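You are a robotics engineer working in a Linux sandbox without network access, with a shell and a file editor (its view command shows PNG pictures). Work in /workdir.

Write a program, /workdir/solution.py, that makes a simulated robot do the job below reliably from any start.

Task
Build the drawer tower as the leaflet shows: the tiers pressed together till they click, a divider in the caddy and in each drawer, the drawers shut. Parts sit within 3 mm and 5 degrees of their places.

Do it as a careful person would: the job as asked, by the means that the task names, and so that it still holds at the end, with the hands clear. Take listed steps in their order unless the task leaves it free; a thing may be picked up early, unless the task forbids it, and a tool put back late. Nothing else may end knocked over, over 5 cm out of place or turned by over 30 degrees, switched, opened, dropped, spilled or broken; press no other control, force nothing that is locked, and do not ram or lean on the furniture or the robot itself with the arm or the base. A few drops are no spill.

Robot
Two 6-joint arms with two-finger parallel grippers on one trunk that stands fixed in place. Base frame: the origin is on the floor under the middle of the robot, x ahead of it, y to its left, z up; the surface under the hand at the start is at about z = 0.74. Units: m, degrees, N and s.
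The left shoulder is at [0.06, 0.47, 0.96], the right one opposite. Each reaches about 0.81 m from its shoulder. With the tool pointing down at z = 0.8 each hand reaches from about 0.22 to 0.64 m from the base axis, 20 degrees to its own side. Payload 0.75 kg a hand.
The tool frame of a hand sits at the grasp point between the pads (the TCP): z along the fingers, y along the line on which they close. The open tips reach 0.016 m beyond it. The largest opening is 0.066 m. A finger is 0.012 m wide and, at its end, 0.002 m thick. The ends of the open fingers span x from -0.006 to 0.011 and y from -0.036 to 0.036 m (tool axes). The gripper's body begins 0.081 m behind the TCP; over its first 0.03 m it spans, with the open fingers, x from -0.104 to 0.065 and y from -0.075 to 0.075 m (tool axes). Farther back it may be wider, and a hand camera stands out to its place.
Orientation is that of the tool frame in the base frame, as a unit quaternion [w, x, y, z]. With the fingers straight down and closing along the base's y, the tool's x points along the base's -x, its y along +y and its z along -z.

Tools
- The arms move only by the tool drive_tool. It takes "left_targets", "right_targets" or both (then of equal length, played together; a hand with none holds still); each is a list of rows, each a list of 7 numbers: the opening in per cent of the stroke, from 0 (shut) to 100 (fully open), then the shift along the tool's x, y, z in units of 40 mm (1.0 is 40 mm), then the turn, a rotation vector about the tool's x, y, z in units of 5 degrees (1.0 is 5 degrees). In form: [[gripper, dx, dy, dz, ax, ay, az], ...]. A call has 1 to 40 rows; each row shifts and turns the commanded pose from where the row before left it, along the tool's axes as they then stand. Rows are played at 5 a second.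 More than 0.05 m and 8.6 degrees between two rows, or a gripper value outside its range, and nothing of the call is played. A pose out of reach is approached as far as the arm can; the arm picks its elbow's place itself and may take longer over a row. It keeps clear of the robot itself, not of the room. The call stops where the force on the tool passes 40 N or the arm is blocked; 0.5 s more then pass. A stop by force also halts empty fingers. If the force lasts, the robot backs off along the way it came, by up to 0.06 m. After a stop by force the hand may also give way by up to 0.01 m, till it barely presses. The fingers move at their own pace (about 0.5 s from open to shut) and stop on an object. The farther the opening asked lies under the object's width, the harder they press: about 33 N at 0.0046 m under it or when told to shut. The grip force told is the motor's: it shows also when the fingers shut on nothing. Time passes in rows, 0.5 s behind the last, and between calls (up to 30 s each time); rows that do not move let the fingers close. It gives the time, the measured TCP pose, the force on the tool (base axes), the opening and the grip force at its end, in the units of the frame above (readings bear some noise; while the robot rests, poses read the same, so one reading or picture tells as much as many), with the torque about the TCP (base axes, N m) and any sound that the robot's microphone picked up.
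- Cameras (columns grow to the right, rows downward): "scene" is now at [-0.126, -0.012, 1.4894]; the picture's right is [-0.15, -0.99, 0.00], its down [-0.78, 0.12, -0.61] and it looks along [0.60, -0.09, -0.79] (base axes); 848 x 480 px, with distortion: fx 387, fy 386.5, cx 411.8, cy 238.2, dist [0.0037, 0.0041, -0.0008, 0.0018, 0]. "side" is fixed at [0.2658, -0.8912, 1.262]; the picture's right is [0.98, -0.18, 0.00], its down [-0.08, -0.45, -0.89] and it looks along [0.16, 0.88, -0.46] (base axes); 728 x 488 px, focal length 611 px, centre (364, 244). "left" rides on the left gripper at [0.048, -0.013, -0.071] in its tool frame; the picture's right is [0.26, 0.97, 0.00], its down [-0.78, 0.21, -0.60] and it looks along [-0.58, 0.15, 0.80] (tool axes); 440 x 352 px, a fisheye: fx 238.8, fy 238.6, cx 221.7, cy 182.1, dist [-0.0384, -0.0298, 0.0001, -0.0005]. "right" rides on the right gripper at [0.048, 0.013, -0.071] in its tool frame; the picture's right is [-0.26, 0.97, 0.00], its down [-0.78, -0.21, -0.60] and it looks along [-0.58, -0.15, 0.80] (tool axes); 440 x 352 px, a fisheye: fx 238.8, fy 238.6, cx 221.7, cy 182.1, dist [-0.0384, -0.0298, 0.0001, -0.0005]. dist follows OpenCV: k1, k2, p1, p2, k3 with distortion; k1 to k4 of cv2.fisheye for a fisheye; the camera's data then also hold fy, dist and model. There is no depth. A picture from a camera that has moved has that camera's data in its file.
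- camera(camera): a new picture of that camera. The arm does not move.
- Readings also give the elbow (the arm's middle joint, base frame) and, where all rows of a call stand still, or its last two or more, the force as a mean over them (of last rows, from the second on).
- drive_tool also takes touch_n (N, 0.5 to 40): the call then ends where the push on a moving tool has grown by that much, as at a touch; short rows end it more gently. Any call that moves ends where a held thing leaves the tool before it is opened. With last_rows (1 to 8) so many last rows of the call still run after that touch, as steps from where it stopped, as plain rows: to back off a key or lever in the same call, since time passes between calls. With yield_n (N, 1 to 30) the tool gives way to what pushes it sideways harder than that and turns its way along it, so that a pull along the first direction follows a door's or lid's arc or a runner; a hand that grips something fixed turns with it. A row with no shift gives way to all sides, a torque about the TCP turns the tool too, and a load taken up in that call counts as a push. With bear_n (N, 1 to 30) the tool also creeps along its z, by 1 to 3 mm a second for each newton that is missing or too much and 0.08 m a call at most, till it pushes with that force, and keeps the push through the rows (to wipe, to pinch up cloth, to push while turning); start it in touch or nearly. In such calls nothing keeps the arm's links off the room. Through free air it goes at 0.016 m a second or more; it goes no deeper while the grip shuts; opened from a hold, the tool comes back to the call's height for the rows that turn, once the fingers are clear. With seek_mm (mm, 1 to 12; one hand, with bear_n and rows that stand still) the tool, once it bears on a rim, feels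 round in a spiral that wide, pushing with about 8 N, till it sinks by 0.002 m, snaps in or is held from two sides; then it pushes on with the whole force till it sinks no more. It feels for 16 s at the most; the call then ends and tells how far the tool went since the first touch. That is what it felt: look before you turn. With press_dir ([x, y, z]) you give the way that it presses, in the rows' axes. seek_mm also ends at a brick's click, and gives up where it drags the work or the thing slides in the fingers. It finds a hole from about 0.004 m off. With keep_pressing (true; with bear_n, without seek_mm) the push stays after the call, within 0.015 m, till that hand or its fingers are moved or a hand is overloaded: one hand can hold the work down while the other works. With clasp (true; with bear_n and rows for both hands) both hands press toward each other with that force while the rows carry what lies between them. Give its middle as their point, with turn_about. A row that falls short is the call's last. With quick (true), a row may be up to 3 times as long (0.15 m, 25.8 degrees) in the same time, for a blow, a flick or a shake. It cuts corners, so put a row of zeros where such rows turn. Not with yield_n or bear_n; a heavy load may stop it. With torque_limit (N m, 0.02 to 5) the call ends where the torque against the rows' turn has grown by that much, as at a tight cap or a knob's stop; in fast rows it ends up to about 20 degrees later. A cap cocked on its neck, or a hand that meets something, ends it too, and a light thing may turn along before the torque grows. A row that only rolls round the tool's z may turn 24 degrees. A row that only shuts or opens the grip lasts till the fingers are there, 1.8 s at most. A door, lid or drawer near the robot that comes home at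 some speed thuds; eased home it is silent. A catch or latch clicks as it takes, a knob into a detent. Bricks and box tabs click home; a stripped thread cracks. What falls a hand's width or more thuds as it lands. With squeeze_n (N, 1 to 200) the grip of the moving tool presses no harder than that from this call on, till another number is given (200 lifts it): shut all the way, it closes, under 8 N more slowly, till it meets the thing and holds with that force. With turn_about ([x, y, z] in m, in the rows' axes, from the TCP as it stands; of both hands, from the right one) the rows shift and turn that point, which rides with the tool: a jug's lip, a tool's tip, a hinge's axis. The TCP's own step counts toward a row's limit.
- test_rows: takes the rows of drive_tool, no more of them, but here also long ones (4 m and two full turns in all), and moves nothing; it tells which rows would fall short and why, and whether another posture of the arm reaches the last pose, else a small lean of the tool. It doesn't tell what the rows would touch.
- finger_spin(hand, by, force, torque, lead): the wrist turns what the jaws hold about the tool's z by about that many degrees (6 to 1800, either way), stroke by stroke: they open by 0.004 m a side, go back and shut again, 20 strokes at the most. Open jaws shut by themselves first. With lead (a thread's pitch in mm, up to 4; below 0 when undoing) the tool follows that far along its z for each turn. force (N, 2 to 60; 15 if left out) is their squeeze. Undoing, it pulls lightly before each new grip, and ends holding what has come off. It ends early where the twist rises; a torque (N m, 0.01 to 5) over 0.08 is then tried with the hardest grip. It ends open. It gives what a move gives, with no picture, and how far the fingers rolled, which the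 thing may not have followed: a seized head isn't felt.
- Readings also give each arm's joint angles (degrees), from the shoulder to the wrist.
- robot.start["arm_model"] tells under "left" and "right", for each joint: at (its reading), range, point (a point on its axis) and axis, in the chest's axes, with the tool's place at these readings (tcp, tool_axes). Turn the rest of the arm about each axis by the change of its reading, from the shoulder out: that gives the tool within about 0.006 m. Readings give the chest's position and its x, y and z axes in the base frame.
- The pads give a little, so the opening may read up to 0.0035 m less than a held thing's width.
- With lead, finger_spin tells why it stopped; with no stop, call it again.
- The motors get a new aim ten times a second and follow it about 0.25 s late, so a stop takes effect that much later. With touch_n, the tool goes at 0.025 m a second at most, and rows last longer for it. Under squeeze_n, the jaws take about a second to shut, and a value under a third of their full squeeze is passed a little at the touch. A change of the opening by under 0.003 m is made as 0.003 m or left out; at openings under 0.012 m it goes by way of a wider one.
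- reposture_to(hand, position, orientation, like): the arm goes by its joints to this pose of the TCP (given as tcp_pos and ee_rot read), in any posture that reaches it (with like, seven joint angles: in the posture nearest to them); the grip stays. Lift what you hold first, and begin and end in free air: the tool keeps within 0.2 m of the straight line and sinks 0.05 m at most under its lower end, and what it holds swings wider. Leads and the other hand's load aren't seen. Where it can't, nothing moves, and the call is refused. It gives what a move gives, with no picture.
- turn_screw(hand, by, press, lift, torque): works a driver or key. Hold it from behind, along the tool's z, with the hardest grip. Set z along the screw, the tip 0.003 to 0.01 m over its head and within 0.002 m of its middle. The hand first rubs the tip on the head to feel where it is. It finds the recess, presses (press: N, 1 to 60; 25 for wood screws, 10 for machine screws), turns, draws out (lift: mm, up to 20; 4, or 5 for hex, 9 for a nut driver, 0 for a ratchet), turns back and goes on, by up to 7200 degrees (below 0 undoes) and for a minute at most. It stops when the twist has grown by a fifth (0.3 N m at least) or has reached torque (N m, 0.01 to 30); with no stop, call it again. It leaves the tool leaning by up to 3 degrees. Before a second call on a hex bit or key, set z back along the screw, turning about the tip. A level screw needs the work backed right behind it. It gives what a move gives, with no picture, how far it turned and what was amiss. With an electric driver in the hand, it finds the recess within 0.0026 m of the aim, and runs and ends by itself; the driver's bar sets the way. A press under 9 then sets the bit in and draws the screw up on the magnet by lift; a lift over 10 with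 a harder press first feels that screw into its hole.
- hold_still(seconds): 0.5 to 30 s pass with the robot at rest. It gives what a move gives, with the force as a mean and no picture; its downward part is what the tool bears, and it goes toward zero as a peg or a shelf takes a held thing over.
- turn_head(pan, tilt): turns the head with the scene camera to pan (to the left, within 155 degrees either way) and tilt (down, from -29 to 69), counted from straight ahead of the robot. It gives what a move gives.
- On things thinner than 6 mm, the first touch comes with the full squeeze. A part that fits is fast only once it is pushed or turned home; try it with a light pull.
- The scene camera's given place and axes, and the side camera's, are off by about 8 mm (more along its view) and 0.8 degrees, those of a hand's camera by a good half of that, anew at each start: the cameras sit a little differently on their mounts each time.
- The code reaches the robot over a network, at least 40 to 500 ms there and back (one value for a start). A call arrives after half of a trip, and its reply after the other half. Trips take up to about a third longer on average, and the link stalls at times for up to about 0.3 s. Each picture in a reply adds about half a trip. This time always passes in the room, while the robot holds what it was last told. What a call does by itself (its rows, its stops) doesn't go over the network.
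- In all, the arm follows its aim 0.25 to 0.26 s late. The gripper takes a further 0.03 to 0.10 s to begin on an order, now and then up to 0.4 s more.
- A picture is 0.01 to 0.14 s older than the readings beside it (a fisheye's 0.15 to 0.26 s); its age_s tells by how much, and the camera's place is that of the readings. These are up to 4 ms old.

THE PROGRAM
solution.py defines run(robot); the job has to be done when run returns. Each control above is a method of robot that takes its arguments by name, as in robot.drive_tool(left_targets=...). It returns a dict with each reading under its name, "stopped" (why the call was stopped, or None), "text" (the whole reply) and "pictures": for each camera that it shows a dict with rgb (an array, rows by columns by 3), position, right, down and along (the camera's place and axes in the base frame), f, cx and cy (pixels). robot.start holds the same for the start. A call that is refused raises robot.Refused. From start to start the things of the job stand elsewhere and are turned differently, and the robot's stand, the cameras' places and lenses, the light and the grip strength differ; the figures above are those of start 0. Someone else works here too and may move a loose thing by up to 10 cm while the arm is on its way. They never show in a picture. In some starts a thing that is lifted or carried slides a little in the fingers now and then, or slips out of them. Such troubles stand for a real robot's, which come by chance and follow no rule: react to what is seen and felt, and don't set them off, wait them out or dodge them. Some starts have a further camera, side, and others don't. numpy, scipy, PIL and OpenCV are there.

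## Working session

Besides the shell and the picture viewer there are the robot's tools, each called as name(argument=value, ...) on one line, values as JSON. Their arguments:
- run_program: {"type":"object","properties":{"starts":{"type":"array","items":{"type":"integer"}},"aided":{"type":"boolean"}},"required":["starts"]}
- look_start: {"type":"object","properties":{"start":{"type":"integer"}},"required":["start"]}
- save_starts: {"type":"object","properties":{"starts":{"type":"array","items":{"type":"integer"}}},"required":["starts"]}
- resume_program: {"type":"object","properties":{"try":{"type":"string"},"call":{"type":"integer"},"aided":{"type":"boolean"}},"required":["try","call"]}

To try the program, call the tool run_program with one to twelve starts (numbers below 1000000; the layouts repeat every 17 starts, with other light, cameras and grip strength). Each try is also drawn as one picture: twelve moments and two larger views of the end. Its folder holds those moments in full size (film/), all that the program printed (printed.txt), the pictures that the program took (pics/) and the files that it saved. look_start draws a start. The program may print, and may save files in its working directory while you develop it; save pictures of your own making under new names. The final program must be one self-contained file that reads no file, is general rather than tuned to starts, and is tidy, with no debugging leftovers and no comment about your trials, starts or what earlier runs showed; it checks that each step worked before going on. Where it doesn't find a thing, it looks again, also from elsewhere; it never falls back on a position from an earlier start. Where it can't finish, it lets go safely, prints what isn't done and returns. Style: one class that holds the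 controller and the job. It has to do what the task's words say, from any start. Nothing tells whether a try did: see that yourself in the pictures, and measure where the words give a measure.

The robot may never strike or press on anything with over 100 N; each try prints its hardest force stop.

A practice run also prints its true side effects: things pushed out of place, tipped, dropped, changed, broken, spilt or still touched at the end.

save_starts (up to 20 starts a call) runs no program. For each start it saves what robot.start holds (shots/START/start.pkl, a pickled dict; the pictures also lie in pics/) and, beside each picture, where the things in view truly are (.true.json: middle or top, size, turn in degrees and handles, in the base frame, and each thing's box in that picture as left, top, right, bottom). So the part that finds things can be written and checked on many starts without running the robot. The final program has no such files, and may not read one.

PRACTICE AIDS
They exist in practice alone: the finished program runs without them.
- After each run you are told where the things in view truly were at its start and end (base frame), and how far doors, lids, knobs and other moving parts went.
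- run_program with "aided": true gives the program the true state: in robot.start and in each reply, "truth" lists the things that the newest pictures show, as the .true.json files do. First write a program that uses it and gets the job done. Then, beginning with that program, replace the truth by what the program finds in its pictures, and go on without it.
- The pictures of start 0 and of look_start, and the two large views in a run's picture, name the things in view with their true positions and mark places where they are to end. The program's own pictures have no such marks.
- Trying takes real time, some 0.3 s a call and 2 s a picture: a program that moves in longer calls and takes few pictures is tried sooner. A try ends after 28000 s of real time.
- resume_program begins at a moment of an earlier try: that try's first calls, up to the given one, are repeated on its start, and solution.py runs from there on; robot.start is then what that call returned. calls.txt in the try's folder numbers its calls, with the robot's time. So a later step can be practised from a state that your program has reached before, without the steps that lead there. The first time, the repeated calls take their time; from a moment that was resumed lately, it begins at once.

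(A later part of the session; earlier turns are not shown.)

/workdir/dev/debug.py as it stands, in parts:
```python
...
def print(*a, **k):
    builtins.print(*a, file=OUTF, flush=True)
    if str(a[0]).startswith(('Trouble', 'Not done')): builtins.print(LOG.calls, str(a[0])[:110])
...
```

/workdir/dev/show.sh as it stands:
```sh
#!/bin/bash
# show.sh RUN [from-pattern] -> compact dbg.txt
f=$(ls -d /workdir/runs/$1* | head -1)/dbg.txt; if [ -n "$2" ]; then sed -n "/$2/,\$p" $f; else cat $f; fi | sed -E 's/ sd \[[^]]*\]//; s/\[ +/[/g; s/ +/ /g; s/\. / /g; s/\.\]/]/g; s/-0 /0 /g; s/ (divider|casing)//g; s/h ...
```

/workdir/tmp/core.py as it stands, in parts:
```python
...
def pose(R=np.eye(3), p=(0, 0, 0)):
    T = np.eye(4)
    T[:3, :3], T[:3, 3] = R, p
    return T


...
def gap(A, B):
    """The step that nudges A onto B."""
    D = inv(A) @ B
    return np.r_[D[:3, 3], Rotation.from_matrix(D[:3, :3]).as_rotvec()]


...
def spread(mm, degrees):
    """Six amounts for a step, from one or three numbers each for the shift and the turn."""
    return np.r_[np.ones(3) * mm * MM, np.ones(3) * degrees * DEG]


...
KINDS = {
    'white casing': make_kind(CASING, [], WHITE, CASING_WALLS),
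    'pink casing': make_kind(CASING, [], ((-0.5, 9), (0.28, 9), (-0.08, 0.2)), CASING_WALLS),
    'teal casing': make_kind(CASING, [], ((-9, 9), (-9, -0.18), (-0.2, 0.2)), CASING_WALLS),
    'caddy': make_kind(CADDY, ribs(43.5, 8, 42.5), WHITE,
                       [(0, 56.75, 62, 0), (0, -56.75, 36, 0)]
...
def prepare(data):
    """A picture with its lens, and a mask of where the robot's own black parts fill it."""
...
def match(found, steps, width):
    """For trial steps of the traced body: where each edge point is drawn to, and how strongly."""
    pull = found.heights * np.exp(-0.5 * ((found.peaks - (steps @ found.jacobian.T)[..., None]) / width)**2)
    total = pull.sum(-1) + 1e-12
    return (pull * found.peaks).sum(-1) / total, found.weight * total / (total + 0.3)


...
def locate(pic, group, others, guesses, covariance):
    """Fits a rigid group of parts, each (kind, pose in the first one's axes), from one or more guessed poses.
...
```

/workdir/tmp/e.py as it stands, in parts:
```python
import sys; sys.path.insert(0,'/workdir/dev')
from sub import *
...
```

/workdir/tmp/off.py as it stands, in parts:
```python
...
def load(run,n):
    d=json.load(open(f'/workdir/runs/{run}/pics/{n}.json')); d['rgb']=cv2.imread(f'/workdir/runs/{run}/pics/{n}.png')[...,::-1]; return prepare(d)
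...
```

```bash
cd /workdir && for f in runs/0[3-5]*/dbg.txt; do awk -v f=$f '/^- c/{last=$0} /slipped out/{print substr(f,6,13), last, "|", $3,$4}' $f; done | cut -c1-120 | tail -50; W=170 dev/show.sh 053_start182 "add_drawer \['teal" | head -90
```

```text
031_start0/db - c43 put ['white casing'] | white casing
033_start40/d - c219 pick ['drawer 2'] | drawer 2
033_start44/d - c75 pick ['white casing'] | white casing
033_start45/d - c345 pick ['teal casing'] | teal casing
034_start62/d - c527 draw_out ['purple divider 3', 'left'] | purple divider
034_start62/d - c613 draw_out ['purple divider 3', 'left'] | purple divider
036_start80/d - c87 draw_out ['purple divider 3', 'left'] | {name} has
036_start80/d - c87 draw_out ['purple divider 3', 'left'] | purple divider
042_start118/ - c172 pick ['pink casing'] | pink casing
046_start124/ - c45 put ['teal casing'] | teal casing
046_start124/ - c368 pick ['teal casing'] | teal casing
046_start126/ - c527 pick ['caddy'] | caddy has
048_start142/ - c54 pick ['white casing'] | white casing
052_start170/ - c163 pick ['pink casing'] | pink casing
053_start176/ - c238 pick ['teal casing'] | teal casing
053_start180/ - c382 pick ['teal casing'] | teal casing
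053_start180/ - c501 pick ['teal casing'] | teal casing
== add_drawer ['teal']: call 432 t 850.4
 c434 p105 f265 scene white: ok 0.72/88 s0 [0.4 -0.4 -0.2 0.1 0 -0.1] 
 c434 p105 f266 scene caddy: ok 0.61/38 s0 [1.3 1.4 1.3 -0.1 0 -0.3] T [-5.1 7.5 12.5] 0.8 9.9/10
 c434 p105 f267 scene drawer 3: ok 0.56/33 s0 [0.6 0.8 -0.9 0 0 -0.2] T [-11.2 -8.2 7 ] -174.3 4.1/11
- c434 fit_drawer ['teal']
- c434 pick ['drawer 3']
 c436 p106 f268 left drawer 3: ok 0.54/109 0.70/111 s0 [1.9 -1 0.3 -2.8 0.6 -4.9] T [-8 -6.3 9.2] -179.4 6.1/11
 c438 p107 f270 left drawer 3: ok 0.71/153 0.71/153 s0 [-0.1 -1.1 -0.4 -0.9 0.1 -0.3] T [-7.3 -6.3 10 ] -179.8 6.7/11
 c448 p108 f272 right white: ok 0.74/124 s0 [-1.9 1.1 -0.4 0.1 0.4 0.4] T [2.5 3.5 2.2] 0.3 0.5/0
 c450 p109 f273 right white: ok 0.74/124 s0 [-0.2 -0.3 0.1 0 0 0 ] T [2.6 3.5 2.2] 0.3 0.5/0
 c450 p109 f274 right drawer 3: ok 0.52/60 0.57/54 s0 [3.7 -0.7 4 0.7 -4.4 -0.3] T [0.6 20 7.7] -179.5 5.6/6
> c450 rel [4.5 -138.9 24.2 -0.3 -5.1 0.2] off [1.7 -17.1 6.3]
- c450 align ['drawer 3', 'teal']
 c453 p110 f276 right white: ok 0.74/123 s0 [0 0 0 0 0 -0] T [2.7 3.5 2.2] 0.3 0.6/0
 c453 p110 f277 right drawer 3: ok 0.45/78 0.49/78 s0 [-0.6 -0.3 -2.1 1.6 -0.2 -0.4] T [1.1 20.8 4.5] 179.9 1.1/2
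> c453 rel [-1.4 -133 8.2 0.9 -0.4 -0.5] off [1 -17.9 3.2]
- c453 align ['drawer 3', 'teal']
 c458 p111 f279 right white: ok 0.73/123 s0 [0 0 0 0 0 -0] T [2.7 3.5 2.2] 0.4 0.6/0
 c458 p111 f280 right drawer 3: ok 0.52/82 0.51/82 s0 [1 -5 -2.9 -0.5 -0.7 0.7] T [0.2 25.6 2.2] -178.9 1.3/3
> c458 rel [0.4 -132.5 4.6 -0.5 -0.6 0.8] off [1.5 -22.8 0.8]
 c461 p112 f282 right white: ok 0.72/123 s0 [0 0 0 0 0 -0] T [2.6 3.4 2.2] 0.3 0.6/0
 c461 p112 f283 right drawer 3: ok 0.53/81 0.53/81 s0 [-0.3 -1.6 -0.6 -0.1 -0.2 0.2] T [0.6 26.4 1.3] -179.4 1.0/2
> c461 rel [-0.6 -128 7.8 0.1 -0.5 0.3] off [1 -23.6 -0.1]
 c470 p113 f285 right white: ok 0.42/90 0.67/109 s0 [-0.8 18.9 0 0 0 -0.7] T [2.8 3.6 2.1] 0.6 0.6/0
 c470 p113 f287 right drawer 3: ok 0.57/63 0.59/60 s0 [2 2.6 -2.9 0.4 -1.4 0.5] T [0.1 21.5 -0.3] -178.5 1.6/2
> c470 rel [1.8 -113.8 -1.5 0.5 -1.1 0.9] off [2.4 -18.6 -1.6]
 c472 p114 f289 right white: ok 0.77/102 s0 [0.1 -0.1 0 0 0 -0.1] T [2.8 3.7 2.1] 0.6 0.6/0
 c472 p114 f290 right drawer 3: ok 0.62/74 0.63/72 s0 [-1.5 -1.8 0.6 1.3 0.9 0.4] T [1.2 23.2 0.3] -178.3 1.0/3
> c472 rel [2.4 -131.2 13 1.3 0.8 0.1] off [1.2 -20.1 -1.1]
- c472 align ['drawer 3', 'teal']
 c474 p115 f292 right white: ok 0.75/110 s0 [0 0 0 0 0 0] T [2.7 3.7 2.2] 0.6 0.6/0
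 c474 p115 f293 right drawer 3: ok 0.61/68 0.61/69 s0 [0.3 -0.6 -0.4 0.1 -0.3 0.2] T [1.5 24.2 -0.1] -177.9 1.0/3
> c474 rel [-0.1 -134.1 12.6 1.3 0.6 0.5] off [0.9 -21.1 -1.5]
- c474 align ['drawer 3', 'teal']
 c478 p116 f295 right white: ok 0.76/110 s0 [0 0 0 0 0 -0] T [2.7 3.7 2.2] 0.6 0.7/0
 c478 p116 f296 right drawer 3: ok 0.54/89 0.54/90 s0 [1 -0.4 -1.3 -0.2 -0.5 0.4] T [0.5 24 -0.1] -178.4 1.5/5
> c478 rel [0.8 -128.5 8.3 -0.3 -0.8 0 ] off [1.8 -21 -1.5]
 c485 p117 f298 right white: ok 0.37/86 0.71/117 s0 [0.1 19.4 0 0.2 -0.1 -1.7] T [2.8 3.4 2.1] 0.8 0.7/0
 c485 p117 f300 right drawer 3: ok 0.60/65 0.59/66 s0 [0.6 4 -0.6 0.2 -0.3 0.1] T [1.4 18.6 0 ] -177.7 1.0/4
> c485 rel [2.4 -111.5 1.2 0.2 -0.3 1.4] off [2 -15.3 -1.2]
 c487 p118 f302 right white: ok 0.76/117 s0 [0 0 0 0 0 -0] T [2.8 3.5 2.1] 0.8 0.7/0
 c487 p118 f303 right drawer 3: ok 0.69/73 0.69/72 s0 [0.2 -3 -1.2 0.7 -0.7 1.7] T [1.4 22.6 0.3] -176.1 1.4/4
> c487 rel [4.1 -133.4 12.4 0.7 -0.6 1.1] off [1.9 -19.3 -1 ]
- c487 align ['drawer 3', 'teal']
 c489 p119 f305 right white: ok 0.77/117 s0 [0 0 0 0 0 -0] T [2.8 3.5 2.2] 0.8 0.7/0
 c489 p119 f306 right drawer 3: ok 0.67/75 0.68/74 s0 [0.4 -1.1 -0.7 -0.3 -0.5 0.3] T [0.3 22.5 -0.4] -175.7 1.1/5
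> c489 rel [2.1 -134.3 10.7 0.7 -0.2 0.6] off [3 -19.3 -1.7]
- c489 align ['drawer 3', 'teal']
 c492 p120 f308 right white: ok 0.77/109 s0 [0 0 0 0 0 0] T [2.8 3.5 2.2] 0.8 0.7/0
 c492 p120 f309 right drawer 3: ok 0.66/75 0.66/73 s0 [0.7 -1.6 -1.4 -0.4 -0.2 0.1] T [0.1 24.1 -1.9] -176.1 0.6/5
> c492 rel [3 -131.9 5.2 0.6 1 0.1] off [3.1 -20.8 -3.2]
 c494 p121 f311 right white: ok 0.77/114 s0 [0 0 0 0 0 0] T [2.8 3.5 2.2] 0.8 0.7/0
 c494 p121 f312 right drawer 3: ok 0.66/75 0.68/76 s0 [0.3 -0.4 -0.7 0 -0.3 0.2] T [0.2 24.5 -1.8] -175.9 1.0/5
> c494 rel [0.9 -130.1 7.4 1 1.1 0.3] off [3.1 -21.2 -3.2]
 !! 500 ['left hand out of reach, approached as far as the arm can: row 7 (row 7: the arm would meet the other arm; short by 0.003 m and 0.0 degrees)']
 c501 p122 f314 right white: ok 0.54/86 0.58/103 s0 [-0.8 6 0 0 0 -3.2] T [2.8 9.4 2.2] 1.7 0.8/0
 c501 p122 f316 right drawer 3: ok 0.49/88 0.49/92 s0 [-0.2 3.1 0.2 0.2 1.7 -0.4] T [1 19.9 -0.7] -176.2 0.9/5
> c501 rel [8.9 -106.4 5.4 0.4 1.6 2.1] off [3.3 -10.5 -2 ]
 c504 p123 f318 right white: ok 0.22/186 0.59/143 s0 [-2.3 33.5 -1.1 0.1 0.5 -3.8] T [2.3 16 2 ] -0.1 0.6/0
 c504 p123 f320 right drawer 3: ok 0.52/55 0.52/54 s0 [1.1 -1.1 1.9 0.4 -1.4 -0.7] T [3 20 2.5] -177.1 2.0/4
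> c504 rel [7.9 -101.6 5.5 0.8 -1.4 2.7] off [1 -5.8 1.1]
Trouble: the drawer 3 sticks in the teal.
== get_clear: call 504 t 953.0
 c509 p124 f322 scene caddy: ok 0.61/38 s0 [0.6 0.8 0.7 0 0 -0.2] T [-5.6 8.2 13.8] 0.7 9.9/10
- c509 find ['white']
- c509 inspect ['white']
 c511 p125 f323 right white: ok 0.69/240 0.69/241 s0 [-1.6 11.9 -0.1 0.4 0.3 -0.1] T [3 11.1 2.6] 0.6 0.4/0
- c511 fit_drawer ['teal']
- c511 set_down ['drawer 3']
- c511 put ['drawer 3']
- c519 release ['drawer 3', 'board']
 c523 p126 f325 left drawer 3: ok 0.81/90 s0 [-1.9 0.5 0 0.1 0.1 -2.7] T [-0.4 -11.9 1.6] -178.8 0.0/0
- c523 pick ['drawer 3']
 c525 p127 f326 left drawer 3: ok 0.76/117 s0 [2.3 1 1.3 0.6 -1.4 0.4] T [-2.8 -12.2 1 ] -178.4 0.2/0
 c527 p128 f327 left drawer 3: ok 0.77/141 s0 [0.7 -0.1 -0.6 -0.3 -0.1 -0.3] T [-3.1 -11.6 0.9] -178.5 0.2/0
 c537 p129 f328 right white: ok 0.80/155 s0 [-3.1 8.6 -0.6 0.5 0.3 -0.4] T [2.2 10.3 1.9] 0.4 0.3/0
 c539 p130 f329 right white: ok 0.79/155 s0 [0.1 -0.6 0 -0.2 0.1 0 ] T [2.1 10.2 1.9] 0.5 0.3/0
 c539 p130 f330 right drawer 3: ok 0.52/63 0.54/62 s0 [6.2 -4.2 5.8 1.7 0.6 -0.6] T [-1.5 25.4 5.4] -179.9 1.1/1
> c539 rel [4.1 -141.5 26.7 1.1 -0.2 -0.4] off [5 -16.1 4.3]
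- c539 align ['drawer 3', 'teal']
 c542 p131 f332 right white: ok 0.78/153 s0 [-0.1 -0.1 0 -0.1 0.1 0 ] T [1.9 9.2 2 ] 0.5 0.2/0
 c542 p131 f333 right drawer 3: ok 0.68/55 0.68/55 s0 [0.3 -2.3 -1.5 -0.1 0.1 -0.2] T [-1.4 26.3 5.5] -179.7 0.4/3
> c542 rel [0.1 -135.4 8.6 -0.2 0 -0.2] off [4.9 -17.4 4.4]
- c542 align ['drawer 3', 'teal']
 c545 p132 f335 right white: ok 0.76/146 s0 [-0.1 -0.1 0 0 0 0 ] T [1.8 8.9 2 ] 0.5 0.2/0
 c545 p132 f336 right drawer 3: ok 0.61/60 0.69/59 s0 [-2.1 -4.3 -3.8 -0.6 -0.6 0.2] T [1.6 30.1 1.4] -179.2 1.0/2
> c545 rel [-2.4 -132.8 3.4 -0.7 -0.5 0.3] off [2 -21.6 0.3]
 c548 p133 f338 right white: ok 0.75/153 s0 [-0.1 -0.1 0 0 0 0 ] T [1.7 8.6 2 ] 0.5 0.2/0
 c548 p133 f339 right drawer 3: ok 0.58/74 0.59/74 s0 [-0.6 -1.5 -1.2 -0.3 0.1 0.1] T [1.4 30 0.8] -179.3 0.8/2
> c548 rel [-0.7 -127.7 5.8 -0.6 -0.1 0.2] off [2.1 -21.7 -0.2]
```

```bash
cd /workdir && grep -n "drawer 3" runs/053_start182/dbg.txt | head -14 | sed 's/ sd \[[^]]*\]//' | tr -s ' ' | cut -c1-160; cat dev/src/2_vision.py | sed -n 60,235p
```

```text
15:- c14 inspect ['drawer 3']
16: lead drawer 3 0.18 flipped
17: c16 p10 f40 left drawer 3: ok 0.47/108 0.70/92 s0 [ 7.2 17. -1.7 -6.2 -4.5 -8.6] T [-9.3 -8.2 -3.2] -179.0 4.8/11
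45: c31 p17 f70 scene drawer 3: ok 0.58/31 s0 [-1.2 3.1 2. -0.4 0.1 -0. ] T [-7.7 -3. 0.1] -178.8 5.2/11
66: c83 p24 f86 scene drawer 3: ok 0.56/31 s0 [-0. 0. -0.1 -0.3 0.1 0. ] T [-6.8 -3.5 -0. ] -178.7 5.5/11
107: c152 p37 f113 scene drawer 3: ok 0.59/31 s0 [ 0. -0.1 -0.1 -0.2 -0. 0.1] T [-7.9 -4.5 -0.1] -178.7 5.5/11
151: c204 p54 f148 scene drawer 3: ok 0.58/31 s0 [ 0. 0. -0. -0.1 -0. 0. ] T [-7.7 -4. -0.9] -178.6 5.6/11
174: c249 p62 f162 scene drawer 3: ok 0.59/31 s0 [-0. 0. 0. -0.1 0. -0. ] T [-8.3 -4. -0.5] -178.6 5.6/11
182: c253 p64 f167 scene drawer 3: ok 0.59/31 s0 [-0. -0. 0. -0.1 0. 0. ] T [-8.4 -4. -0.4] -178.6 5.6/11
190: c259 p67 f178 left drawer 3: ok 0.54/75 0.62/74 s0 [ 5.8 -0.5 1.6 -0.8 0. 5.6] T [-2.5 -7.5 2. ] -173.1 6.1/11
222: c306 p77 f206 scene drawer 3: ok 0.52/30 s0 [-2.4 0.1 -0.2 -0.1 0.2 -0.1] T [-5.5 -5.8 1.6] -173.2 6.0/11
230: c334 p80 f212 scene drawer 3: ok 0.53/36 s0 [11.4 2. 5.2 0.8 2.6 -2.7] T [-11.9 -9.6 8.1] -174.0 4.2/11
271: c385 p97 f252 scene drawer 3: ok 0.56/34 s0 [ 0.9 1.2 -1.3 0.1 0.1 -0.2] T [-11.3 -9. 7.2] -174.1 4.1/11
292: c434 p105 f267 scene drawer 3: ok 0.56/33 s0 [ 0.6 0.8 -0.9 -0. 0. -0.2] T [-11.2 -8.2 7. ] -174.3 4.1/11
    points = apply(T, shape.points)
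    shown = np.where(shape.concave, facing.min(1) > 0.05, facing.max(1) > 0.02) & (points[:, 2] > 0.01)
    keep = np.flatnonzero(shown & (facing.min(1) <= 0.02) if shape.plate else shown)
    for other, place in bodies:
        back = inv(place)
        keep = keep[~hides(other, back[:3, 3], apply(back, points[keep]))]
    points = points[keep]
    uv = project(pic, points)
    slope = np.stack([project(pic, points + d) - uv for d in np.eye(3) * 1e-5], -1) / 1e-5
    tangent = np.einsum('nij,nj->ni', slope, shape.along[keep] @ T[:3, :3].T) * shape.step
    return points, uv, slope, tangent, shape.concave[keep], shape.edge[keep] + 10000 * k, np.full(len(keep), k)


def trace(pic, bodies, count, reach):
    """Searches across the edges of the first count bodies, up to reach pixels to either side.

    Each edge point is matched together with its nearest parallel neighbours, so that a thin rim counts as one
    feature. The other bodies only hide edges. Gives None if next to nothing is in sight.
    """
    points, uv, slope, tangent, concave, edge, body = map(
        np.concatenate, zip(*(visible_edges(pic, bodies, k) for k in range(len(bodies)))))
    length, tangent = np.linalg.norm(tangent, axis=1), unit(tangent)
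    normal = tangent @ [[0, 1], [-1, 0]]
    own = np.flatnonzero((body < count) & in_sight(pic, uv))
    if len(own) < 8:
        return None
    cos, sin = tangent[own] @ tangent.T, normal[own] @ tangent.T
    sideways, across = (axis[own] @ uv.T - (axis[own] * uv[own]).sum(1)[:, None] for axis in (tangent, normal))
    across -= sideways * sin / np.where(abs(cos) > 0.9, cos, 1)
    near = (abs(cos) > 0.9) & (abs(sideways) < 0.6 * length) & (abs(across) < 6) & (edge[own, None] != edge)
    crowded = (near & (body >= count) & (abs(across) < 3.5)).any(1)
    near &= body < count
    steps = np.c_[np.where(near & (across < -0.3), across, -99).max(1), np.zeros(len(own)),
                  np.where(near & (across > 0.3), across, 99).min(1)]
    there = abs(steps) < 50
    uv, normal, length = uv[own], normal[own], np.minimum(length[own], 8)
    weight = length / 6 / there.sum(1) * np.where(concave[own], 0.4, 1) * np.where(crowded, 0.25, 1)

    low, high = (steps * there).min(1)[:, None], (steps * there).max(1)[:, None]
    window = np.clip(np.minimum(TAPS - low, high - TAPS) / 2 + 2.5, 0, 1)
    basis = erf((TAPS[:, None] - steps[:, None]) / (BLUR * 2**0.5)) / 2 * there[:, None]
    for trend in (np.ones_like(window), TAPS - (low + high) / 2):
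        share = np.einsum('nki,nk->ni', basis, trend * window) / (trend**2 * window).sum(1)[:, None]
        basis -= trend[..., None] * share[:, None]
    weighted = (basis * window[..., None]).transpose(0, 2, 1)
    filters = np.linalg.solve(np.linalg.cholesky(weighted @ basis + 0.03 * np.eye(3)), weighted).astype(np.float32)

    line = uv[:, None] + np.arange(-reach - 10, reach + 10.1, 0.5)[:, None] * normal[:, None]
    aside = (tangent[own] * length[:, None] / 3)[:, None]
    profile = sum(sample(pic.rgb, line + k * aside) for k in (-1, 0, 1)) / 3
    profile = profile @ HUE if bodies[0][0].plate else profile
    slid = np.lib.stride_tricks.sliding_window_view(profile, len(TAPS), axis=1)
    energy = ((slid @ filters.transpose(0, 2, 1)[:, None])**2).sum((2, 3)) * in_sight(pic, line[:, 20:-20])
    around = cv2.dilate(energy, np.ones((1, 17)))
    score = energy / (around + (0.15 * pic.level)**2) * np.sqrt(energy / (around + 1e-6))
    a, b, c = energy[:, :-2], energy[:, 1:-1], energy[:, 2:]
    heights = score[:, 1:-1] * ((b > a) & (b >= c) & (a > 0) & (c > 0))
    best = np.argsort(-heights, axis=1)[:, :4]
    a, b, c, heights = (np.take_along_axis(v, best, 1) for v in (a, b, c, heights))
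    peaks = (best + 1) / 2 - reach + 0.25 * np.clip((a - c) / np.minimum(a - 2 * b + c, -1e-9), -1, 1)

    root = bodies[0][1]
    pull = np.einsum('ni,nij->nj', normal, slope[own]) @ root[:3, :3]
    return Record(edge=edge[own], weight=weight, score=score, peaks=peaks, heights=heights, reach=reach,
                  jacobian=np.c_[pull, np.cross(apply(inv(root), points[own]), pull)])


def match(found, steps, width):
    """For trial steps of the traced body: where each edge point is drawn to, and how strongly."""
    pull = found.heights * np.exp(-0.5 * ((found.peaks - (steps @ found.jacobian.T)[..., None]) / width)**2)
    total = pull.sum(-1) + 1e-12
    return (pull * found.peaks).sum(-1) / total, found.weight * total / (total + 0.3)


def search(found, mean, covariance, widths, crowd):
    """The step that lays the traced edges best on the picture's, with its worth under the prior."""
    J, prior = found.jacobian, np.linalg.inv(covariance)
    metric = (J.T * found.weight) @ J / found.weight.sum()

    def ranked(steps, score):
        k = np.rint((steps @ J.T + found.reach) * 2).astype(int) + 1
        value = np.pad(score, ((0, 0), (1, 1)))[np.arange(len(J)), k.clip(0, score.shape[1] + 1)] @ found.weight
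        worth = value - 0.5 * (((steps - mean) @ prior) * (steps - mean)).sum(1)
        order = np.argsort(-worth)[:crowd // 15]
        return steps[order], worth[order[0]], value[order[0]]

    def drawn(steps, width):
        target, weight = match(found, steps, width)
        stiffness = (J.T * weight[:, None]) @ J / width**2 + prior
        return np.linalg.solve(stiffness, ((weight * target) @ J / width**2 + prior @ mean)[..., None])[..., 0]

    def scattered(size, width):
        return RANDOM.normal(size=(size, 6)) @ np.linalg.cholesky(np.linalg.inv(6 * metric / width**2 + prior)).T

    steps = np.r_[np.zeros((1, 6)), scattered(2 * crowd, found.reach * 0.8)]
    for width in widths:
        bell = -0.5 * (np.arange(-5 * width, 5 * width + 1)[None] / 2 / width)**2
        score = np.exp(grey_dilation(np.log(found.score + 1e-6), structure=bell))
        steps = ranked(steps, score)[0]
        steps = ranked(np.r_[steps, np.repeat(steps, 15, 0) + scattered(15 * len(steps), width)], score)[0]
        steps = np.r_[steps, drawn(drawn(steps, width), width)]
    for width in (1.2, 1, 0.8, 0.7):
        steps = drawn(steps, width)
    steps, worth, value = ranked(steps, found.score)
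    return steps[0], worth / (found.weight.sum() + 2), value / (found.weight.sum() + 2)


def locate(pic, group, others, guesses, covariance):
    """Fits a rigid group of parts, each (kind, pose in the first one's axes), from one or more guessed poses.

    Gives the best pose in the camera's axes, its score from 0 to 1, and what the edges alone tell about it.
    """
    def traced(T, reach, fine):
        close = fine and np.linalg.norm(T[:3, 3]) < 0.3
        bodies = [(kind.fine if close else kind.coarse, place)
                  for kind, place in [(kind, T @ local) for kind, local in group] + others]
        return trace(pic, bodies, len(group), reach)

    def improved(fits, reach, widths, crowd, keep):
        better = []
        for fit in fits:
            found = traced(fit.T, reach, crowd > 300)
            if found:
                step, worth, score = search(found, gap(fit.T, fit.guess), covariance, widths, crowd)
                better.append(Record(T=nudge(fit.T, step), guess=fit.guess, worth=worth, score=score))
        return sorted(better, key=lambda fit: -fit.worth)[:keep]

    first = traced(guesses[0], 2, False)
    doubt = np.sqrt(((first.jacobian @ covariance) * first.jacobian).sum(1).mean()) if first else 10
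    fits = [Record(T=T, guess=T) for T in guesses]
    if doubt > 9:
        draws = RANDOM.multivariate_normal(np.zeros(6), covariance, int(min(doubt**2 / 16, 40)))
        fits += [Record(T=nudge(T, step), guess=T) for T in guesses for step in draws]
    if doubt > 2.5 or len(fits) > 1:
        fits = improved(fits, int(np.clip(3 * doubt, 8, 22)), (4, 2, 1), 150, 4)
    fits = improved(fits, 10, (3, 2, 1), 600, 1)
    found = fits and traced(fits[0].T, 3, True)
    if not found:
        return None
    fit = fits[0]
    step, _, score = search(found, gap(fit.T, fit.guess), covariance, (), 15)
    target, weight = match(found, step, 0.9)
    _, edge = np.unique(found.edge, return_inverse=True)
    model_error = 0.25 * MM * np.linalg.norm(found.jacobian[:, :3], axis=1)
    weight = weight / (0.5**2 + (0.35**2 + model_error**2) * np.bincount(edge, weight)[edge] / 2)
    J = found.jacobian.T * weight
    return Record(T=nudge(fit.T, step), score=score, size=found.weight.sum(),
                  information=J @ found.jacobian, evidence=J @ (target - found.jacobian @ step))


def locate_fingertips(pic, mount, opening):
    """How far the fingertips lie, in the tool's axes, from where the camera's given mount puts them."""
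    runs = (((30, 0, 0), (0, 0, 0), 10), ((0, 0, 0), (0, 1, 0), 6), ((0, 1, 1), (30, 1, 1), 12))
    points, along = [], []
    for side, (a, b, n) in itertools.product((-1, 1), runs):
        a, b = ((finger_edge(*end) + [0, opening / 2, 0]) * [1, side, 1] for end in (a, b))
        points += [a + (b - a) * (i + 0.5) / n for i in range(n)]
        along += [(b - a) * side] * n
    points, view = np.array(points), inv(mount)
    outward = unit(project(pic, apply(view, points + 0.01 * np.array(along))) - project(pic, apply(view, points)))
    outward = outward @ [[0, -1], [1, 0]]
    light = np.clip(pic.smooth.max(2) / pic.level, 0.2, 0.75)
    best = np.zeros(3)
    for scatter, width in ((6, 5), (2, 3), (1, 2), (0.4, 1.5), (0.15, 1.5)):
        trials = best + RANDOM.normal(size=(2000, 3)) * scatter * MM
        uv = project(pic, apply(view, points + trials[:, None]))
        contrast = (sample(light, uv + width * outward) - sample(light, uv - width * outward)).mean(1)
        best = trials[contrast.argmax()]
    return best, contrast.max()


CELL = 3 * MM
GROUND = np.stack(np.meshgrid(np.arange(0.12, 0.85, CELL), np.arange(-0.66, 0.66, CELL), indexing='ij'), -1)


def outside(board, margin=0):
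```

```bash
cd /workdir && cat dev/ov.py | head -30; cat dev/st.py; grep -n "half_turn" -B12 -A4 dev/src/1_geometry.py | sed -n 1,60p
```

```text
"""ov.py RUN f1 f2 ... [-z zoom] [-r refit with current code] [-raw] -> tmp/ov.png: fits overlaid, cropped."""
import sys,pickle,glob,numpy as np,cv2
sys.path.insert(0,'/workdir/tmp')
from core import *
def load(run):
    L=pickle.load(open(sorted(glob.glob(f'/workdir/runs/{run}*/log.pkl'),key=len)[0],'rb'))
    for d,t in L['pics']:
        if d['rgb'].ndim<3:d['rgb']=cv2.imdecode(d['rgb'],1)
    return L
def kinds(l):return [(KINDS[k],T) for k,T in l]
def refit(L,i):
    f=L['fits'][i];return locate(prepare(L['pics'][f['pic']][0]),kinds(f['group']),kinds(f['others']),f['guesses'],f['cov'])
def tile(L,i,size=420,re=False,raw=False,pad=25):
    f=L['fits'][i];pic=prepare(L['pics'][f['pic']][0]);T=f['T'] if f['T'] is not None else f['guesses'][0];sc=f['score']
    if re:
        r=refit(L,i);T,sc=(r.T,r.score) if r else (T,0)
    bodies=[(k.fine,T@l) for k,l in kinds(f['group'])]+[(k.fine,l) for k,l in kinds(f['others'])]
    fo=trace(pic,bodies,len(f['group']),3)
    uv=fo.uv if fo else project(pic,T[None,:3,3])
    lo,hi=uv.min(0)-pad,uv.max(0)+pad;c=(lo+hi)/2;z=size/(hi-lo).max()
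    M=np.array([[z,0,size/2-z*c[0]],[0,z,size/2-z*c[1]]])
    img=np.clip(pic.rgb*(150/pic.level),0,255).astype(np.uint8)
    im=cv2.warpAffine(img[...,::-1].copy(),M,(size,size),flags=cv2.INTER_CUBIC)
    if fo and not raw:
        for p,s in zip(uv,fo.score[:,6]):
            cv2.circle(im,tuple(np.rint((M@[*p,1])*8).astype(int)),9,(0,255,0) if s>.45 else (0,0,255),-1,cv2.LINE_AA,3)
    cv2.putText(im,f"f{i} p{f['pic']} {f['tag'][-16:]} {sc or 0:.2f}",(3,14),0,.45,(0,255,255),1,cv2.LINE_AA)
    return im
def sheet(ts,cols=3,name='ov'):
    ts=ts+[np.zeros_like(ts[0])]*(-len(ts)%min(cols,len(ts)))
import sys,pickle,glob; sys.path.insert(0,'/workdir/tmp')
from core import *
np.set_printoptions(precision=1,suppress=True,linewidth=200)
def state(run,call):
    b=TowerBuilder.__new__(TowerBuilder); b.__dict__.update(pickle.load(open(f'/workdir/runs/{run}/state_{call}.pkl','rb')))
    for n in b.nodes.values(): n.kind=KINDS.get(n.sort)
    if not hasattr(b,'backdrop'): b.backdrop=b.place('board')@shift(y=0.3)
    return b
206-    t = (shape.offset - shape.normal @ eye - 0.05 * MM) / np.where(abs(rate) < 1e-12, 1e-12, rate)
207-    enter, leave = np.where(rate <= -1e-12, t, 0).max(2), np.where(rate > -1e-12, t, 1).min(2)
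208-    return (enter < np.minimum(leave, 1)).any(1)
209-
210-
211-def ribs(inside, y, top):
212-    return [block(s * inside, s * (inside - 4.5), y + a, y + a + 2.4, 2.5, top) for s in (-1, 1) for a in (-4.55, 2.15)]
213-
214-
215-def make_kind(blocks, extras, colour, walls):
216-    """A kind of part. Walls are (x, y, height of the rim in mm, heading of the wall in degrees) of good grips."""
217-    fine, coarse = make_shape(blocks, extras), make_shape([*blocks, *extras], step=7 * MM)
218:    half_turn = shift(y=fine.points[:, 1].min() + fine.points[:, 1].max()) @ turn('z', np.pi)
219:    return Record(fine=fine, coarse=coarse, low=fine.low.min(0), high=fine.high.max(0), half_turn=half_turn,
220-                  colour=colour, walls=walls)
221-
222-
223-# Each part has its origin in the middle of its seat, with -y to its front and z up.
```

```bash
cd /workdir && sed -n 223,260p dev/src/1_geometry.py; cat > tmp/flipeval.py <<'E'
import sys,re,glob,os
sys.path.insert(0,'/workdir/dev'); sys.path.insert(0,'/workdir/tmp')
import pickle,cv2
from core import *
def kinds(l):return [(KINDS[k],T) for k,T in l]
for d in sorted(sum((glob.glob(f'runs/{p}*/') for p in sys.argv[1:]),[])):
    if not os.path.exists(d+'log.pkl'): continue
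    L=pickle.load(open(d+'log.pkl','rb')); lines=open(d+'dbg.txt').read().split('\n'); out=[]
    for i,l in enumerate(lines):
        m=re.match(r"- c\d+ pick \['(.*)'\]",l)
        if not m or 'divider' in l: continue
        res=[]
        for l2 in [x for x in lines[i+1:i+6] if not x.startswith('  lead')][:2]:
            m2=re.match(r"  c\d+ p(\d+) f(\d+) \w+ "+m.group(1)+": ok",l2)
            if not m2: break
            f=L['fits'][int(m2.group(2))]; data=dict(L['pics'][f['pic']][0]); data['rgb']=cv2.imdecode(data['rgb'],1); pic=prepare(data)
            k=KINDS[f['group'][0][0]]; cov=f['cov']+np.diag(spread([7,7,.35],[.25,.25,5])**2)
            s=[locate(pic,[(k,pose())],kinds(f['others']),[f['guesses'][0]@st],cov) for st in (pose(),k.half_turn)]
            res.append(round(100*(s[0].score-s[1].score)) if all(s) else None)
        out.append(f"{m.group(1)[0]}{res}".replace(' ',''))
    print(d[5:-1],*out,flush=True)
E
(python tmp/flipeval.py 052 > tmp/f1.txt &  python tmp/flipeval.py 053 > tmp/f2.txt; wait); cat tmp/f1.txt tmp/f2.txt
```

```text
# Each part has its origin in the middle of its seat, with -y to its front and z up.
TIER, PLUG, FLOOR = 46 * MM, 5 * MM, 2.5 * MM
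PLUG_CORNER = shift(42.8 * MM, 54.8 * MM, -PLUG)
SEAT = [block(-46, 46, -58, 58, 0, 2.5), block(-42.8, 42.8, -54.8, 54.8, -5, 0)]
CASING = SEAT + [block(-46, -43.5, -58, 58, 2.5, 46), block(43.5, 46, -58, 58, 2.5, 46),
                 block(-43.5, 43.5, 55.5, 58, 2.5, 46), block(-43.5, 43.5, -58, -55, 40, 46)]
CADDY = SEAT + [block(-46, -43.5, -58, 58, 2.5, 36, 62), block(43.5, 46, -58, 58, 2.5, 36, 62),
                block(-43.5, 43.5, 55.5, 58, 2.5, 61.4, 62), block(-43.5, 43.5, -58, -55.5, 2.5, 36, 36.6)]
DRAWER = [block(-42, 42, -58, 53, 0, 2.5), block(-42, -40, -58, 53, 2.5, 34), block(40, 42, -58, 53, 2.5, 34),
          block(-40, 40, 51, 53, 2.5, 34), block(-45, 45, -60.4, -58, 0, 40)]
KNOB = [block(-5.5, 5.5, -76.5, -68, 14.5, 25.5), block(-3, 3, -68, -60.4, 17, 23)]
KNOB_FRONT = np.array([0, -77.5, 22.5]) * MM  # of a shut drawer, in its casing's axes
DIVIDER_ENDS = np.array([[-39, 0, 0], [39, 0, 0]]) * MM
CASING_WALLS = [(0, 56.75, 46, 0)] + [(x, y, 46, 90) for x in (-44.75, 44.75) for y in (0, -20, 20)]

# Colours are ranges of (log brightness, log red/green, log blue/green) against the grey of the board.
WHITE = ((0.14, 9), (-0.05, 0.09), (-0.09, 0.05))
KINDS = {
    'white casing': make_kind(CASING, [], WHITE, CASING_WALLS),
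    'pink casing': make_kind(CASING, [], ((-0.5, 9), (0.28, 9), (-0.08, 0.2)), CASING_WALLS),
    'teal casing': make_kind(CASING, [], ((-9, 9), (-9, -0.18), (-0.2, 0.2)), CASING_WALLS),
    'caddy': make_kind(CADDY, ribs(43.5, 8, 42.5), WHITE,
                       [(0, 56.75, 62, 0), (0, -56.75, 36, 0)]
                       + [(x, y, 49 + 0.224 * y, 90) for x in (-44.75, 44.75) for y in (-18, 32)]),
    'drawer': make_kind(DRAWER, ribs(40, 1, 30.5) + KNOB, ((0.08, 9), (0.03, 0.17), (-0.26, -0.09)),
                        [(x, -59.2, 40, 0) for x in (-21, 21)] + [(0, 52, 34, 0)]
                        + [(x, y, 34, 90) for x in (-41, 41) for y in (-22, 24)]),
    'shut drawer': make_kind(DRAWER[-1:], DRAWER[:-1] + ribs(40, 1, 30.5) + KNOB, None, []),
    'purple divider': make_kind([block(-38.5, 38.5, -1.5, 1.5, 0, 29)], [], ((-9, 0), (0.08, 9), (0.17, 9)),
                                [(x, 0, 29, 0) for x in (0, -15, 15)]),
    'yellow divider': make_kind([block(-42.5, 42.5, -1.5, 1.5, 0, 46)], [], ((-9, 9), (0, 0.3), (-9, -0.58)),
                                [(x, 0, 46, 0) for x in (0, -15, 15)]),
    'holder': make_kind([block(-25, 25, y, y + 8, 0, 12) for y in (-9.7, 1.7)], [block(-44, 44, -3, 3, 0, 1.9)], None,
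                        [(0, 0, 12, 90)]),
}
BOARD = np.array([0.37, 0.165])
BOARD_TOP, BOARD_THICKNESS = 0.753, 13 * MM
BOARD_DRAG = 0.276  # the mean distance from the board's middle at which the table's friction acts
052_start164 t[7,15] w[13,17] d[] p[14,15] t[18,18] d[] t[14,13] d[] c[35,25]
052_start165 d[] w[] d[] p[15,14] d[] t[7,15] d[] c[39,33]
052_start166 w[] d[] p[13,11] d[] t[12,9] d[] c[26,31]
052_start167 d[4,8] t[12,15] w[10,9] d[11,15] d[] p[7,15] d[] d[] t[9,16] d[] c[18,23]
052_start168 t[-10,5] w[] d[] p[6,14] t[-8,7] d[] t[5,15] d[] d[] c[28,26]
052_start169 w[] d[] p[] p[6,3] t[11,10] d[] t[9,11] d[] c[32,20]
052_start170 w[] d[] p[13,14] p[8,18] t[4,6] d[] t[7,13] d[] c[20,25]
052_start171 t[7,11] w[12,12] d[] p[6,13] t[6,13] d[] t[5,13] d[] d[] c[27,26]
052_start172 d[] w[16,9] d[] p[7,15] t[9,12] d[] t[14,8] d[] c[34,21]
052_start173 t[-1,4] w[] d[] p[7,18] t[-6,-2] d[] t[2,11] d[] c[41,44]
052_start174 t[2,1] w[] d[] d[] p[5,18] d[] t[15,9] d[] c[35,25]
052_start175 t[11,13] w[] d[] p[9,10] t[9,15] d[] t[9,8] d[] c[17,31]
053_start176 t[15,9] w[] d[] p[0,5] t[5,10] t[3,10] d[] t[7,11] d[] c[38,29]
053_start177 t[] t[4,4] w[] d[] p[14,16] t[11,6] d[] t[6,17] d[] c[31,29]
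053_start178 t[-2,6] w[] d[] p[8,6] d[] t[5,16] d[] c[18,22]
053_start179 w[] t[-2,14] d[] p[19,25] t[11,7] d[] t[5,12] d[] c[28,29]
053_start180 t[-5,10] d[] w[] d[] p[11,13] t[-1,8] d[] t[4,14] t[6,6] t[9,6] t[12,9]
053_start181 t[8,19] w[12,15] d[] p[14,20] t[9,5] d[] t[7,15] d[] c[34,36]
053_start182 d[] w[] d[8,10] d[] p[13,13] d[] d[] t[10,13] d[] d[]
053_start183 w[] d[] p[13,8] d[] t[6,14] d[] c[36,27]
053_start184 d[4,8] t[8,3] w[] d[9,12] d[] p[10,12] t[7,15] d[] t[1,13] t[12,9] d[] c[34,30]
053_start185 t[-11,12] w[] d[] p[20,13] t[-10,10] d[] t[4,7] d[] c[33,27] c[11,34]
053_start186 w[] d[] p[8,18] t[8,9] d[] t[6,8] d[] c[35,25]
053_start190 t[9,3] w[] d[] p[10,11] d[] t[-2,-12] t[4,6] d[] c[46,43]
```

```bash
cd /workdir && sed -i 's/ \\w+ "+m.group(1)/ \\w+ +"+m.group(1)/; s/if not m or .divider. in l: continue/if not m or not ("drawer" in l or "white" in l): continue/' tmp/flipeval.py && (python tmp/flipeval.py 052 048 > tmp/f1.txt &  python tmp/flipeval.py 053 046 > tmp/f2.txt; wait); cat tmp/f1.txt tmp/f2.txt | cut -c10-
```

```text
136 w[5,-4] d[6,12] d[14,12] d[7,9]
137 w[14,14] d[11,12] d[10,13] d[11,14] d[9,18]
138 d[8,11] w[15,13] d[] d[7,14] d[9,12] d[6,8] d[10,2] d[2,8]
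140 w[10,-4] d[3,1] d[9,3] d[6,1]
142 w[4,-2] w[-3,0] d[4,13] d[9,10] d[5,10]
143 w[4,5] d[8,13] d[7,3] d[8,3]
146 d[16,9] w[5,-2] d[17,9] d[6,2] d[9,8]
147 w[11,15] d[7,11] d[8,9] d[11,7]
148 w[4,-3] d[4,13] d[7,7] d[10,12]
149 w[0,-2] d[] d[6,6] d[16,4] d[5,10]
150 d[9,11] w[10,17] d[8,12] d[7,9] d[9,10]
151 w[2,-3] d[10,15] d[] d[7,9] d[5,10]
164 w[14,17] d[8,11] d[12,11] d[10,14]
165 d[5,0] w[5,-5] d[5,2] d[6,2] d[5,1]
166 w[2,-6] d[10,7] d[13,14] d[7,8]
167 d[4,6] w[9,8] d[11,18] d[11,15] d[10,11] d[6,12] d[6,11]
168 w[4,0] d[2,13] d[8,9] d[35] d[6,12]
169 w[11,13] d[2,10] d[4,9] d[7,8]
170 w[0,-4] d[13,5] d[10,11] d[8,12]
171 w[16,13] d[7,11] d[7,11] d[5,10] d[8,12]
172 d[11,15] w[15,9] d[9,5] d[5,1] d[7,3]
173 w[-2,3] d[3,5] d[8,6] d[9,11]
174 w[11,1] d[] d[4,8] d[11,3] d[9,4]
175 w[4,5] d[9,6] d[13,2] d[8,5]
119 w[3,-6] d[5,9] d[6,9] d[6,8]
121 d[5,7] w[11,14] d[7,6] d[] d[8,13] d[9,6]
122 w[7,13] d[3,4] d[4,1] d[7,10]
123 w[9,-6] d[4,13] d[7,11] d[5,14]
124 w[-2,-3] d[11,6] d[9,14] d[5,9]
125
126 w[3,5] d[11,14] d[7,6] d[6,8]
127 w[4,2] d[3,7] d[4,-1] d[8,8]
128 w[5,-2] d[7,6] d[5,8] d[16,13]
130 w[12,12] d[8,8] d[10,11] d[11,13]
131 w[7,-5] d[8,7] d[7,0] d[7,10]
135 w[1,14] d[5,10] d[10,6] d[6,14]
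176 w[-2,-5] d[9,9] d[3,13] d[7,8]
177 w[9,5] d[10,13] d[5,-3] d[5,4]
178 w[6,-3] d[9,5] d[7,8] d[10,11]
179 w[0,0] d[10,8] d[8,6] d[15,2]
180 d[] w[6,6] d[6,10] d[6,9]
181 w[12,17] d[8,10] d[12,17] d[7,12]
182 d[18,9] w[1,-1] d[8,10] d[8,12] d[] d[2,-1] d[11,0] d[-7,-9]
183 w[0,1] d[11,10] d[13,12] d[12,10]
184 d[4,11] w[8,3] d[10,13] d[2,8] d[5,2] d[4,5]
185 w[2,2] d[8,11] d[11,4] d[9,8]
186 w[-5,11] d[4,3] d[4,5] d[7,1]
190 w[3,6] d[3,-1] d[10,3] d[8,13]
```

```bash
cd /workdir && cat > tmp/flipeval2.py <<'E'
import sys,re,glob,os
sys.path.insert(0,'/workdir/dev'); sys.path.insert(0,'/workdir/tmp')
import pickle,cv2
from core import *
def kinds(l):return [(KINDS[k],T) for k,T in l]
for d in sorted(sum((glob.glob(f'runs/{p}*/') for p in sys.argv[1:]),[])):
    if not os.path.exists(d+'log.pkl'): continue
    L=pickle.load(open(d+'log.pkl','rb')); lines=open(d+'dbg.txt').read().split('\n'); out=[]
    for i,l in enumerate(lines):
        if not l.startswith('  lead'): continue
        m2=re.match(r"  c(\d+) p(\d+) f(\d+) .* T \[.*\] (\S+) ",lines[i+1])
        if not m2: continue
        n=int(m2.group(3)); fa,fb=L['fits'][n-2:n]
        right=(abs(float(m2.group(4)))<90)!=('flipped' in l)   # was the belief before right
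        sg=1 if right else -1
        data=dict(L['pics'][fa['pic']][0]); data['rgb']=cv2.imdecode(data['rgb'],1); pic=prepare(data)
        k=KINDS[fa['group'][0][0]]; cov=fa['cov']+np.diag(spread([7,7,.35],[.25,.25,5])**2)
        g=[fa['guesses'][0]@st for st in (pose(),k.half_turn)]
        best=locate(pic,[(k,pose())],kinds(fa['others']),g,cov)
        if not best: continue
        T=min(best.T,best.T@k.half_turn,key=lambda T:abs(gap(T,g[0])[5]))
        s=[locate(pic,[(k,pose())],kinds(fa['others']),[T@st],fa['cov']) for st in (pose(),k.half_turn)]
        if all(s): print(d[5:-1],m2.group(1),l.split()[1],sg,round(100*sg*(fa['score']-fb['score'])),round(100*max(fa['score'],fb['score'])),round(100*sg*(s[0].score-s[1].score)),round(100*max(x.score for x in s)),flush=True)
E
(python tmp/flipeval2.py 052 048 > tmp/f1.txt &  python tmp/flipeval2.py 053 046 > tmp/f2.txt; wait); cat tmp/f1.txt tmp/f2.txt > tmp/f.txt; python - <<'E'
import numpy as np
R=[l.split() for l in open('/workdir/tmp/f.txt')]
for k in 'white pink teal caddy drawer'.split():
    a=np.array([[int(x) for x in r[3:]] for r in R if r[2]==k])
    print(k,len(a),'wrong before',(a[:,0]<0).sum(),'old',np.percentile(a[:,1],[0,5,25,50,75,100]),'new',np.percentile(a[:,3],[0,5,25,50,75,100]))
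for r in R:
    if min(int(r[4]),int(r[6]))<-1: print(*r)
E
```

```text
Still running in the background as job /tmp/bash_jobs.1000/dfb42ec673e4 (pid 12546).
```

```bash
cat /tmp/bash_jobs.1000/dfb42ec673e4/stdout /tmp/bash_jobs.1000/dfb42ec673e4/stderr | head -60
```

```text
white 132 wrong before 5 old [-4.    0.55  5.    7.    9.   16.  ] new [-6.  1.  5.  7.  9. 15.]
pink 106 wrong before 10 old [-6.  1.  5.  8.  9. 18.] new [-5.    1.    5.25  7.    9.   16.  ]
teal 168 wrong before 22 old [-42.   1.   4.   6.   8.  26.] new [-18.   1.   4.   6.   8.  16.]
caddy 67 wrong before 6 old [-14.   -2.7  10.5  36.   44.   62. ] new [-13.   -9.4   5.5  34.   42.5  55. ]
drawer 197 wrong before 14 old [-18.   6.  12.  16.  20.  32.] new [ 3.   6.8 12.  15.  18.  26. ]
048_start136 6 pink -1 -4 69 -3 67
048_start148 22 white 1 -4 78 -4 79
052_start167 20 white 1 -3 77 -3 78
046_start119 24 white 1 -2 76 -6 76
046_start121 24 white 1 -2 77 -4 78
046_start125 73 caddy 1 -14 52 -3 51
046_start125 88 caddy 1 -4 53 -13 53
046_start125 97 caddy 1 2 52 -11 51
046_start125 144 caddy 1 6 52 -11 49
046_start125 164 caddy 1 3 52 -8 49
046_start125 176 caddy 1 4 58 -6 53
046_start125 193 caddy 1 -3 53 -10 53
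046_start125 222 caddy -1 -2 52 2 50
046_start125 232 caddy -1 -4 51 4 53
046_start128 8 pink -1 -6 70 -5 70
046_start135 14 pink 1 -2 76 -1 76
053_start177 16 white 1 -2 84 3 82
053_start179 10 pink 1 -2 70 -3 70
053_start180 38 teal 1 6 76 -6 81
053_start180 517 teal 1 -8 73 -18 72
053_start180 541 teal -1 -6 60 -10 63
053_start182 16 drawer 1 -18 68 16 87
053_start190 240 teal 1 -9 53 -8 53
053_start190 242 teal -1 -1 53 -3 53
053_start190 394 teal 1 -42 72 1 73
053_start190 417 teal 1 -10 53 -6 51
```

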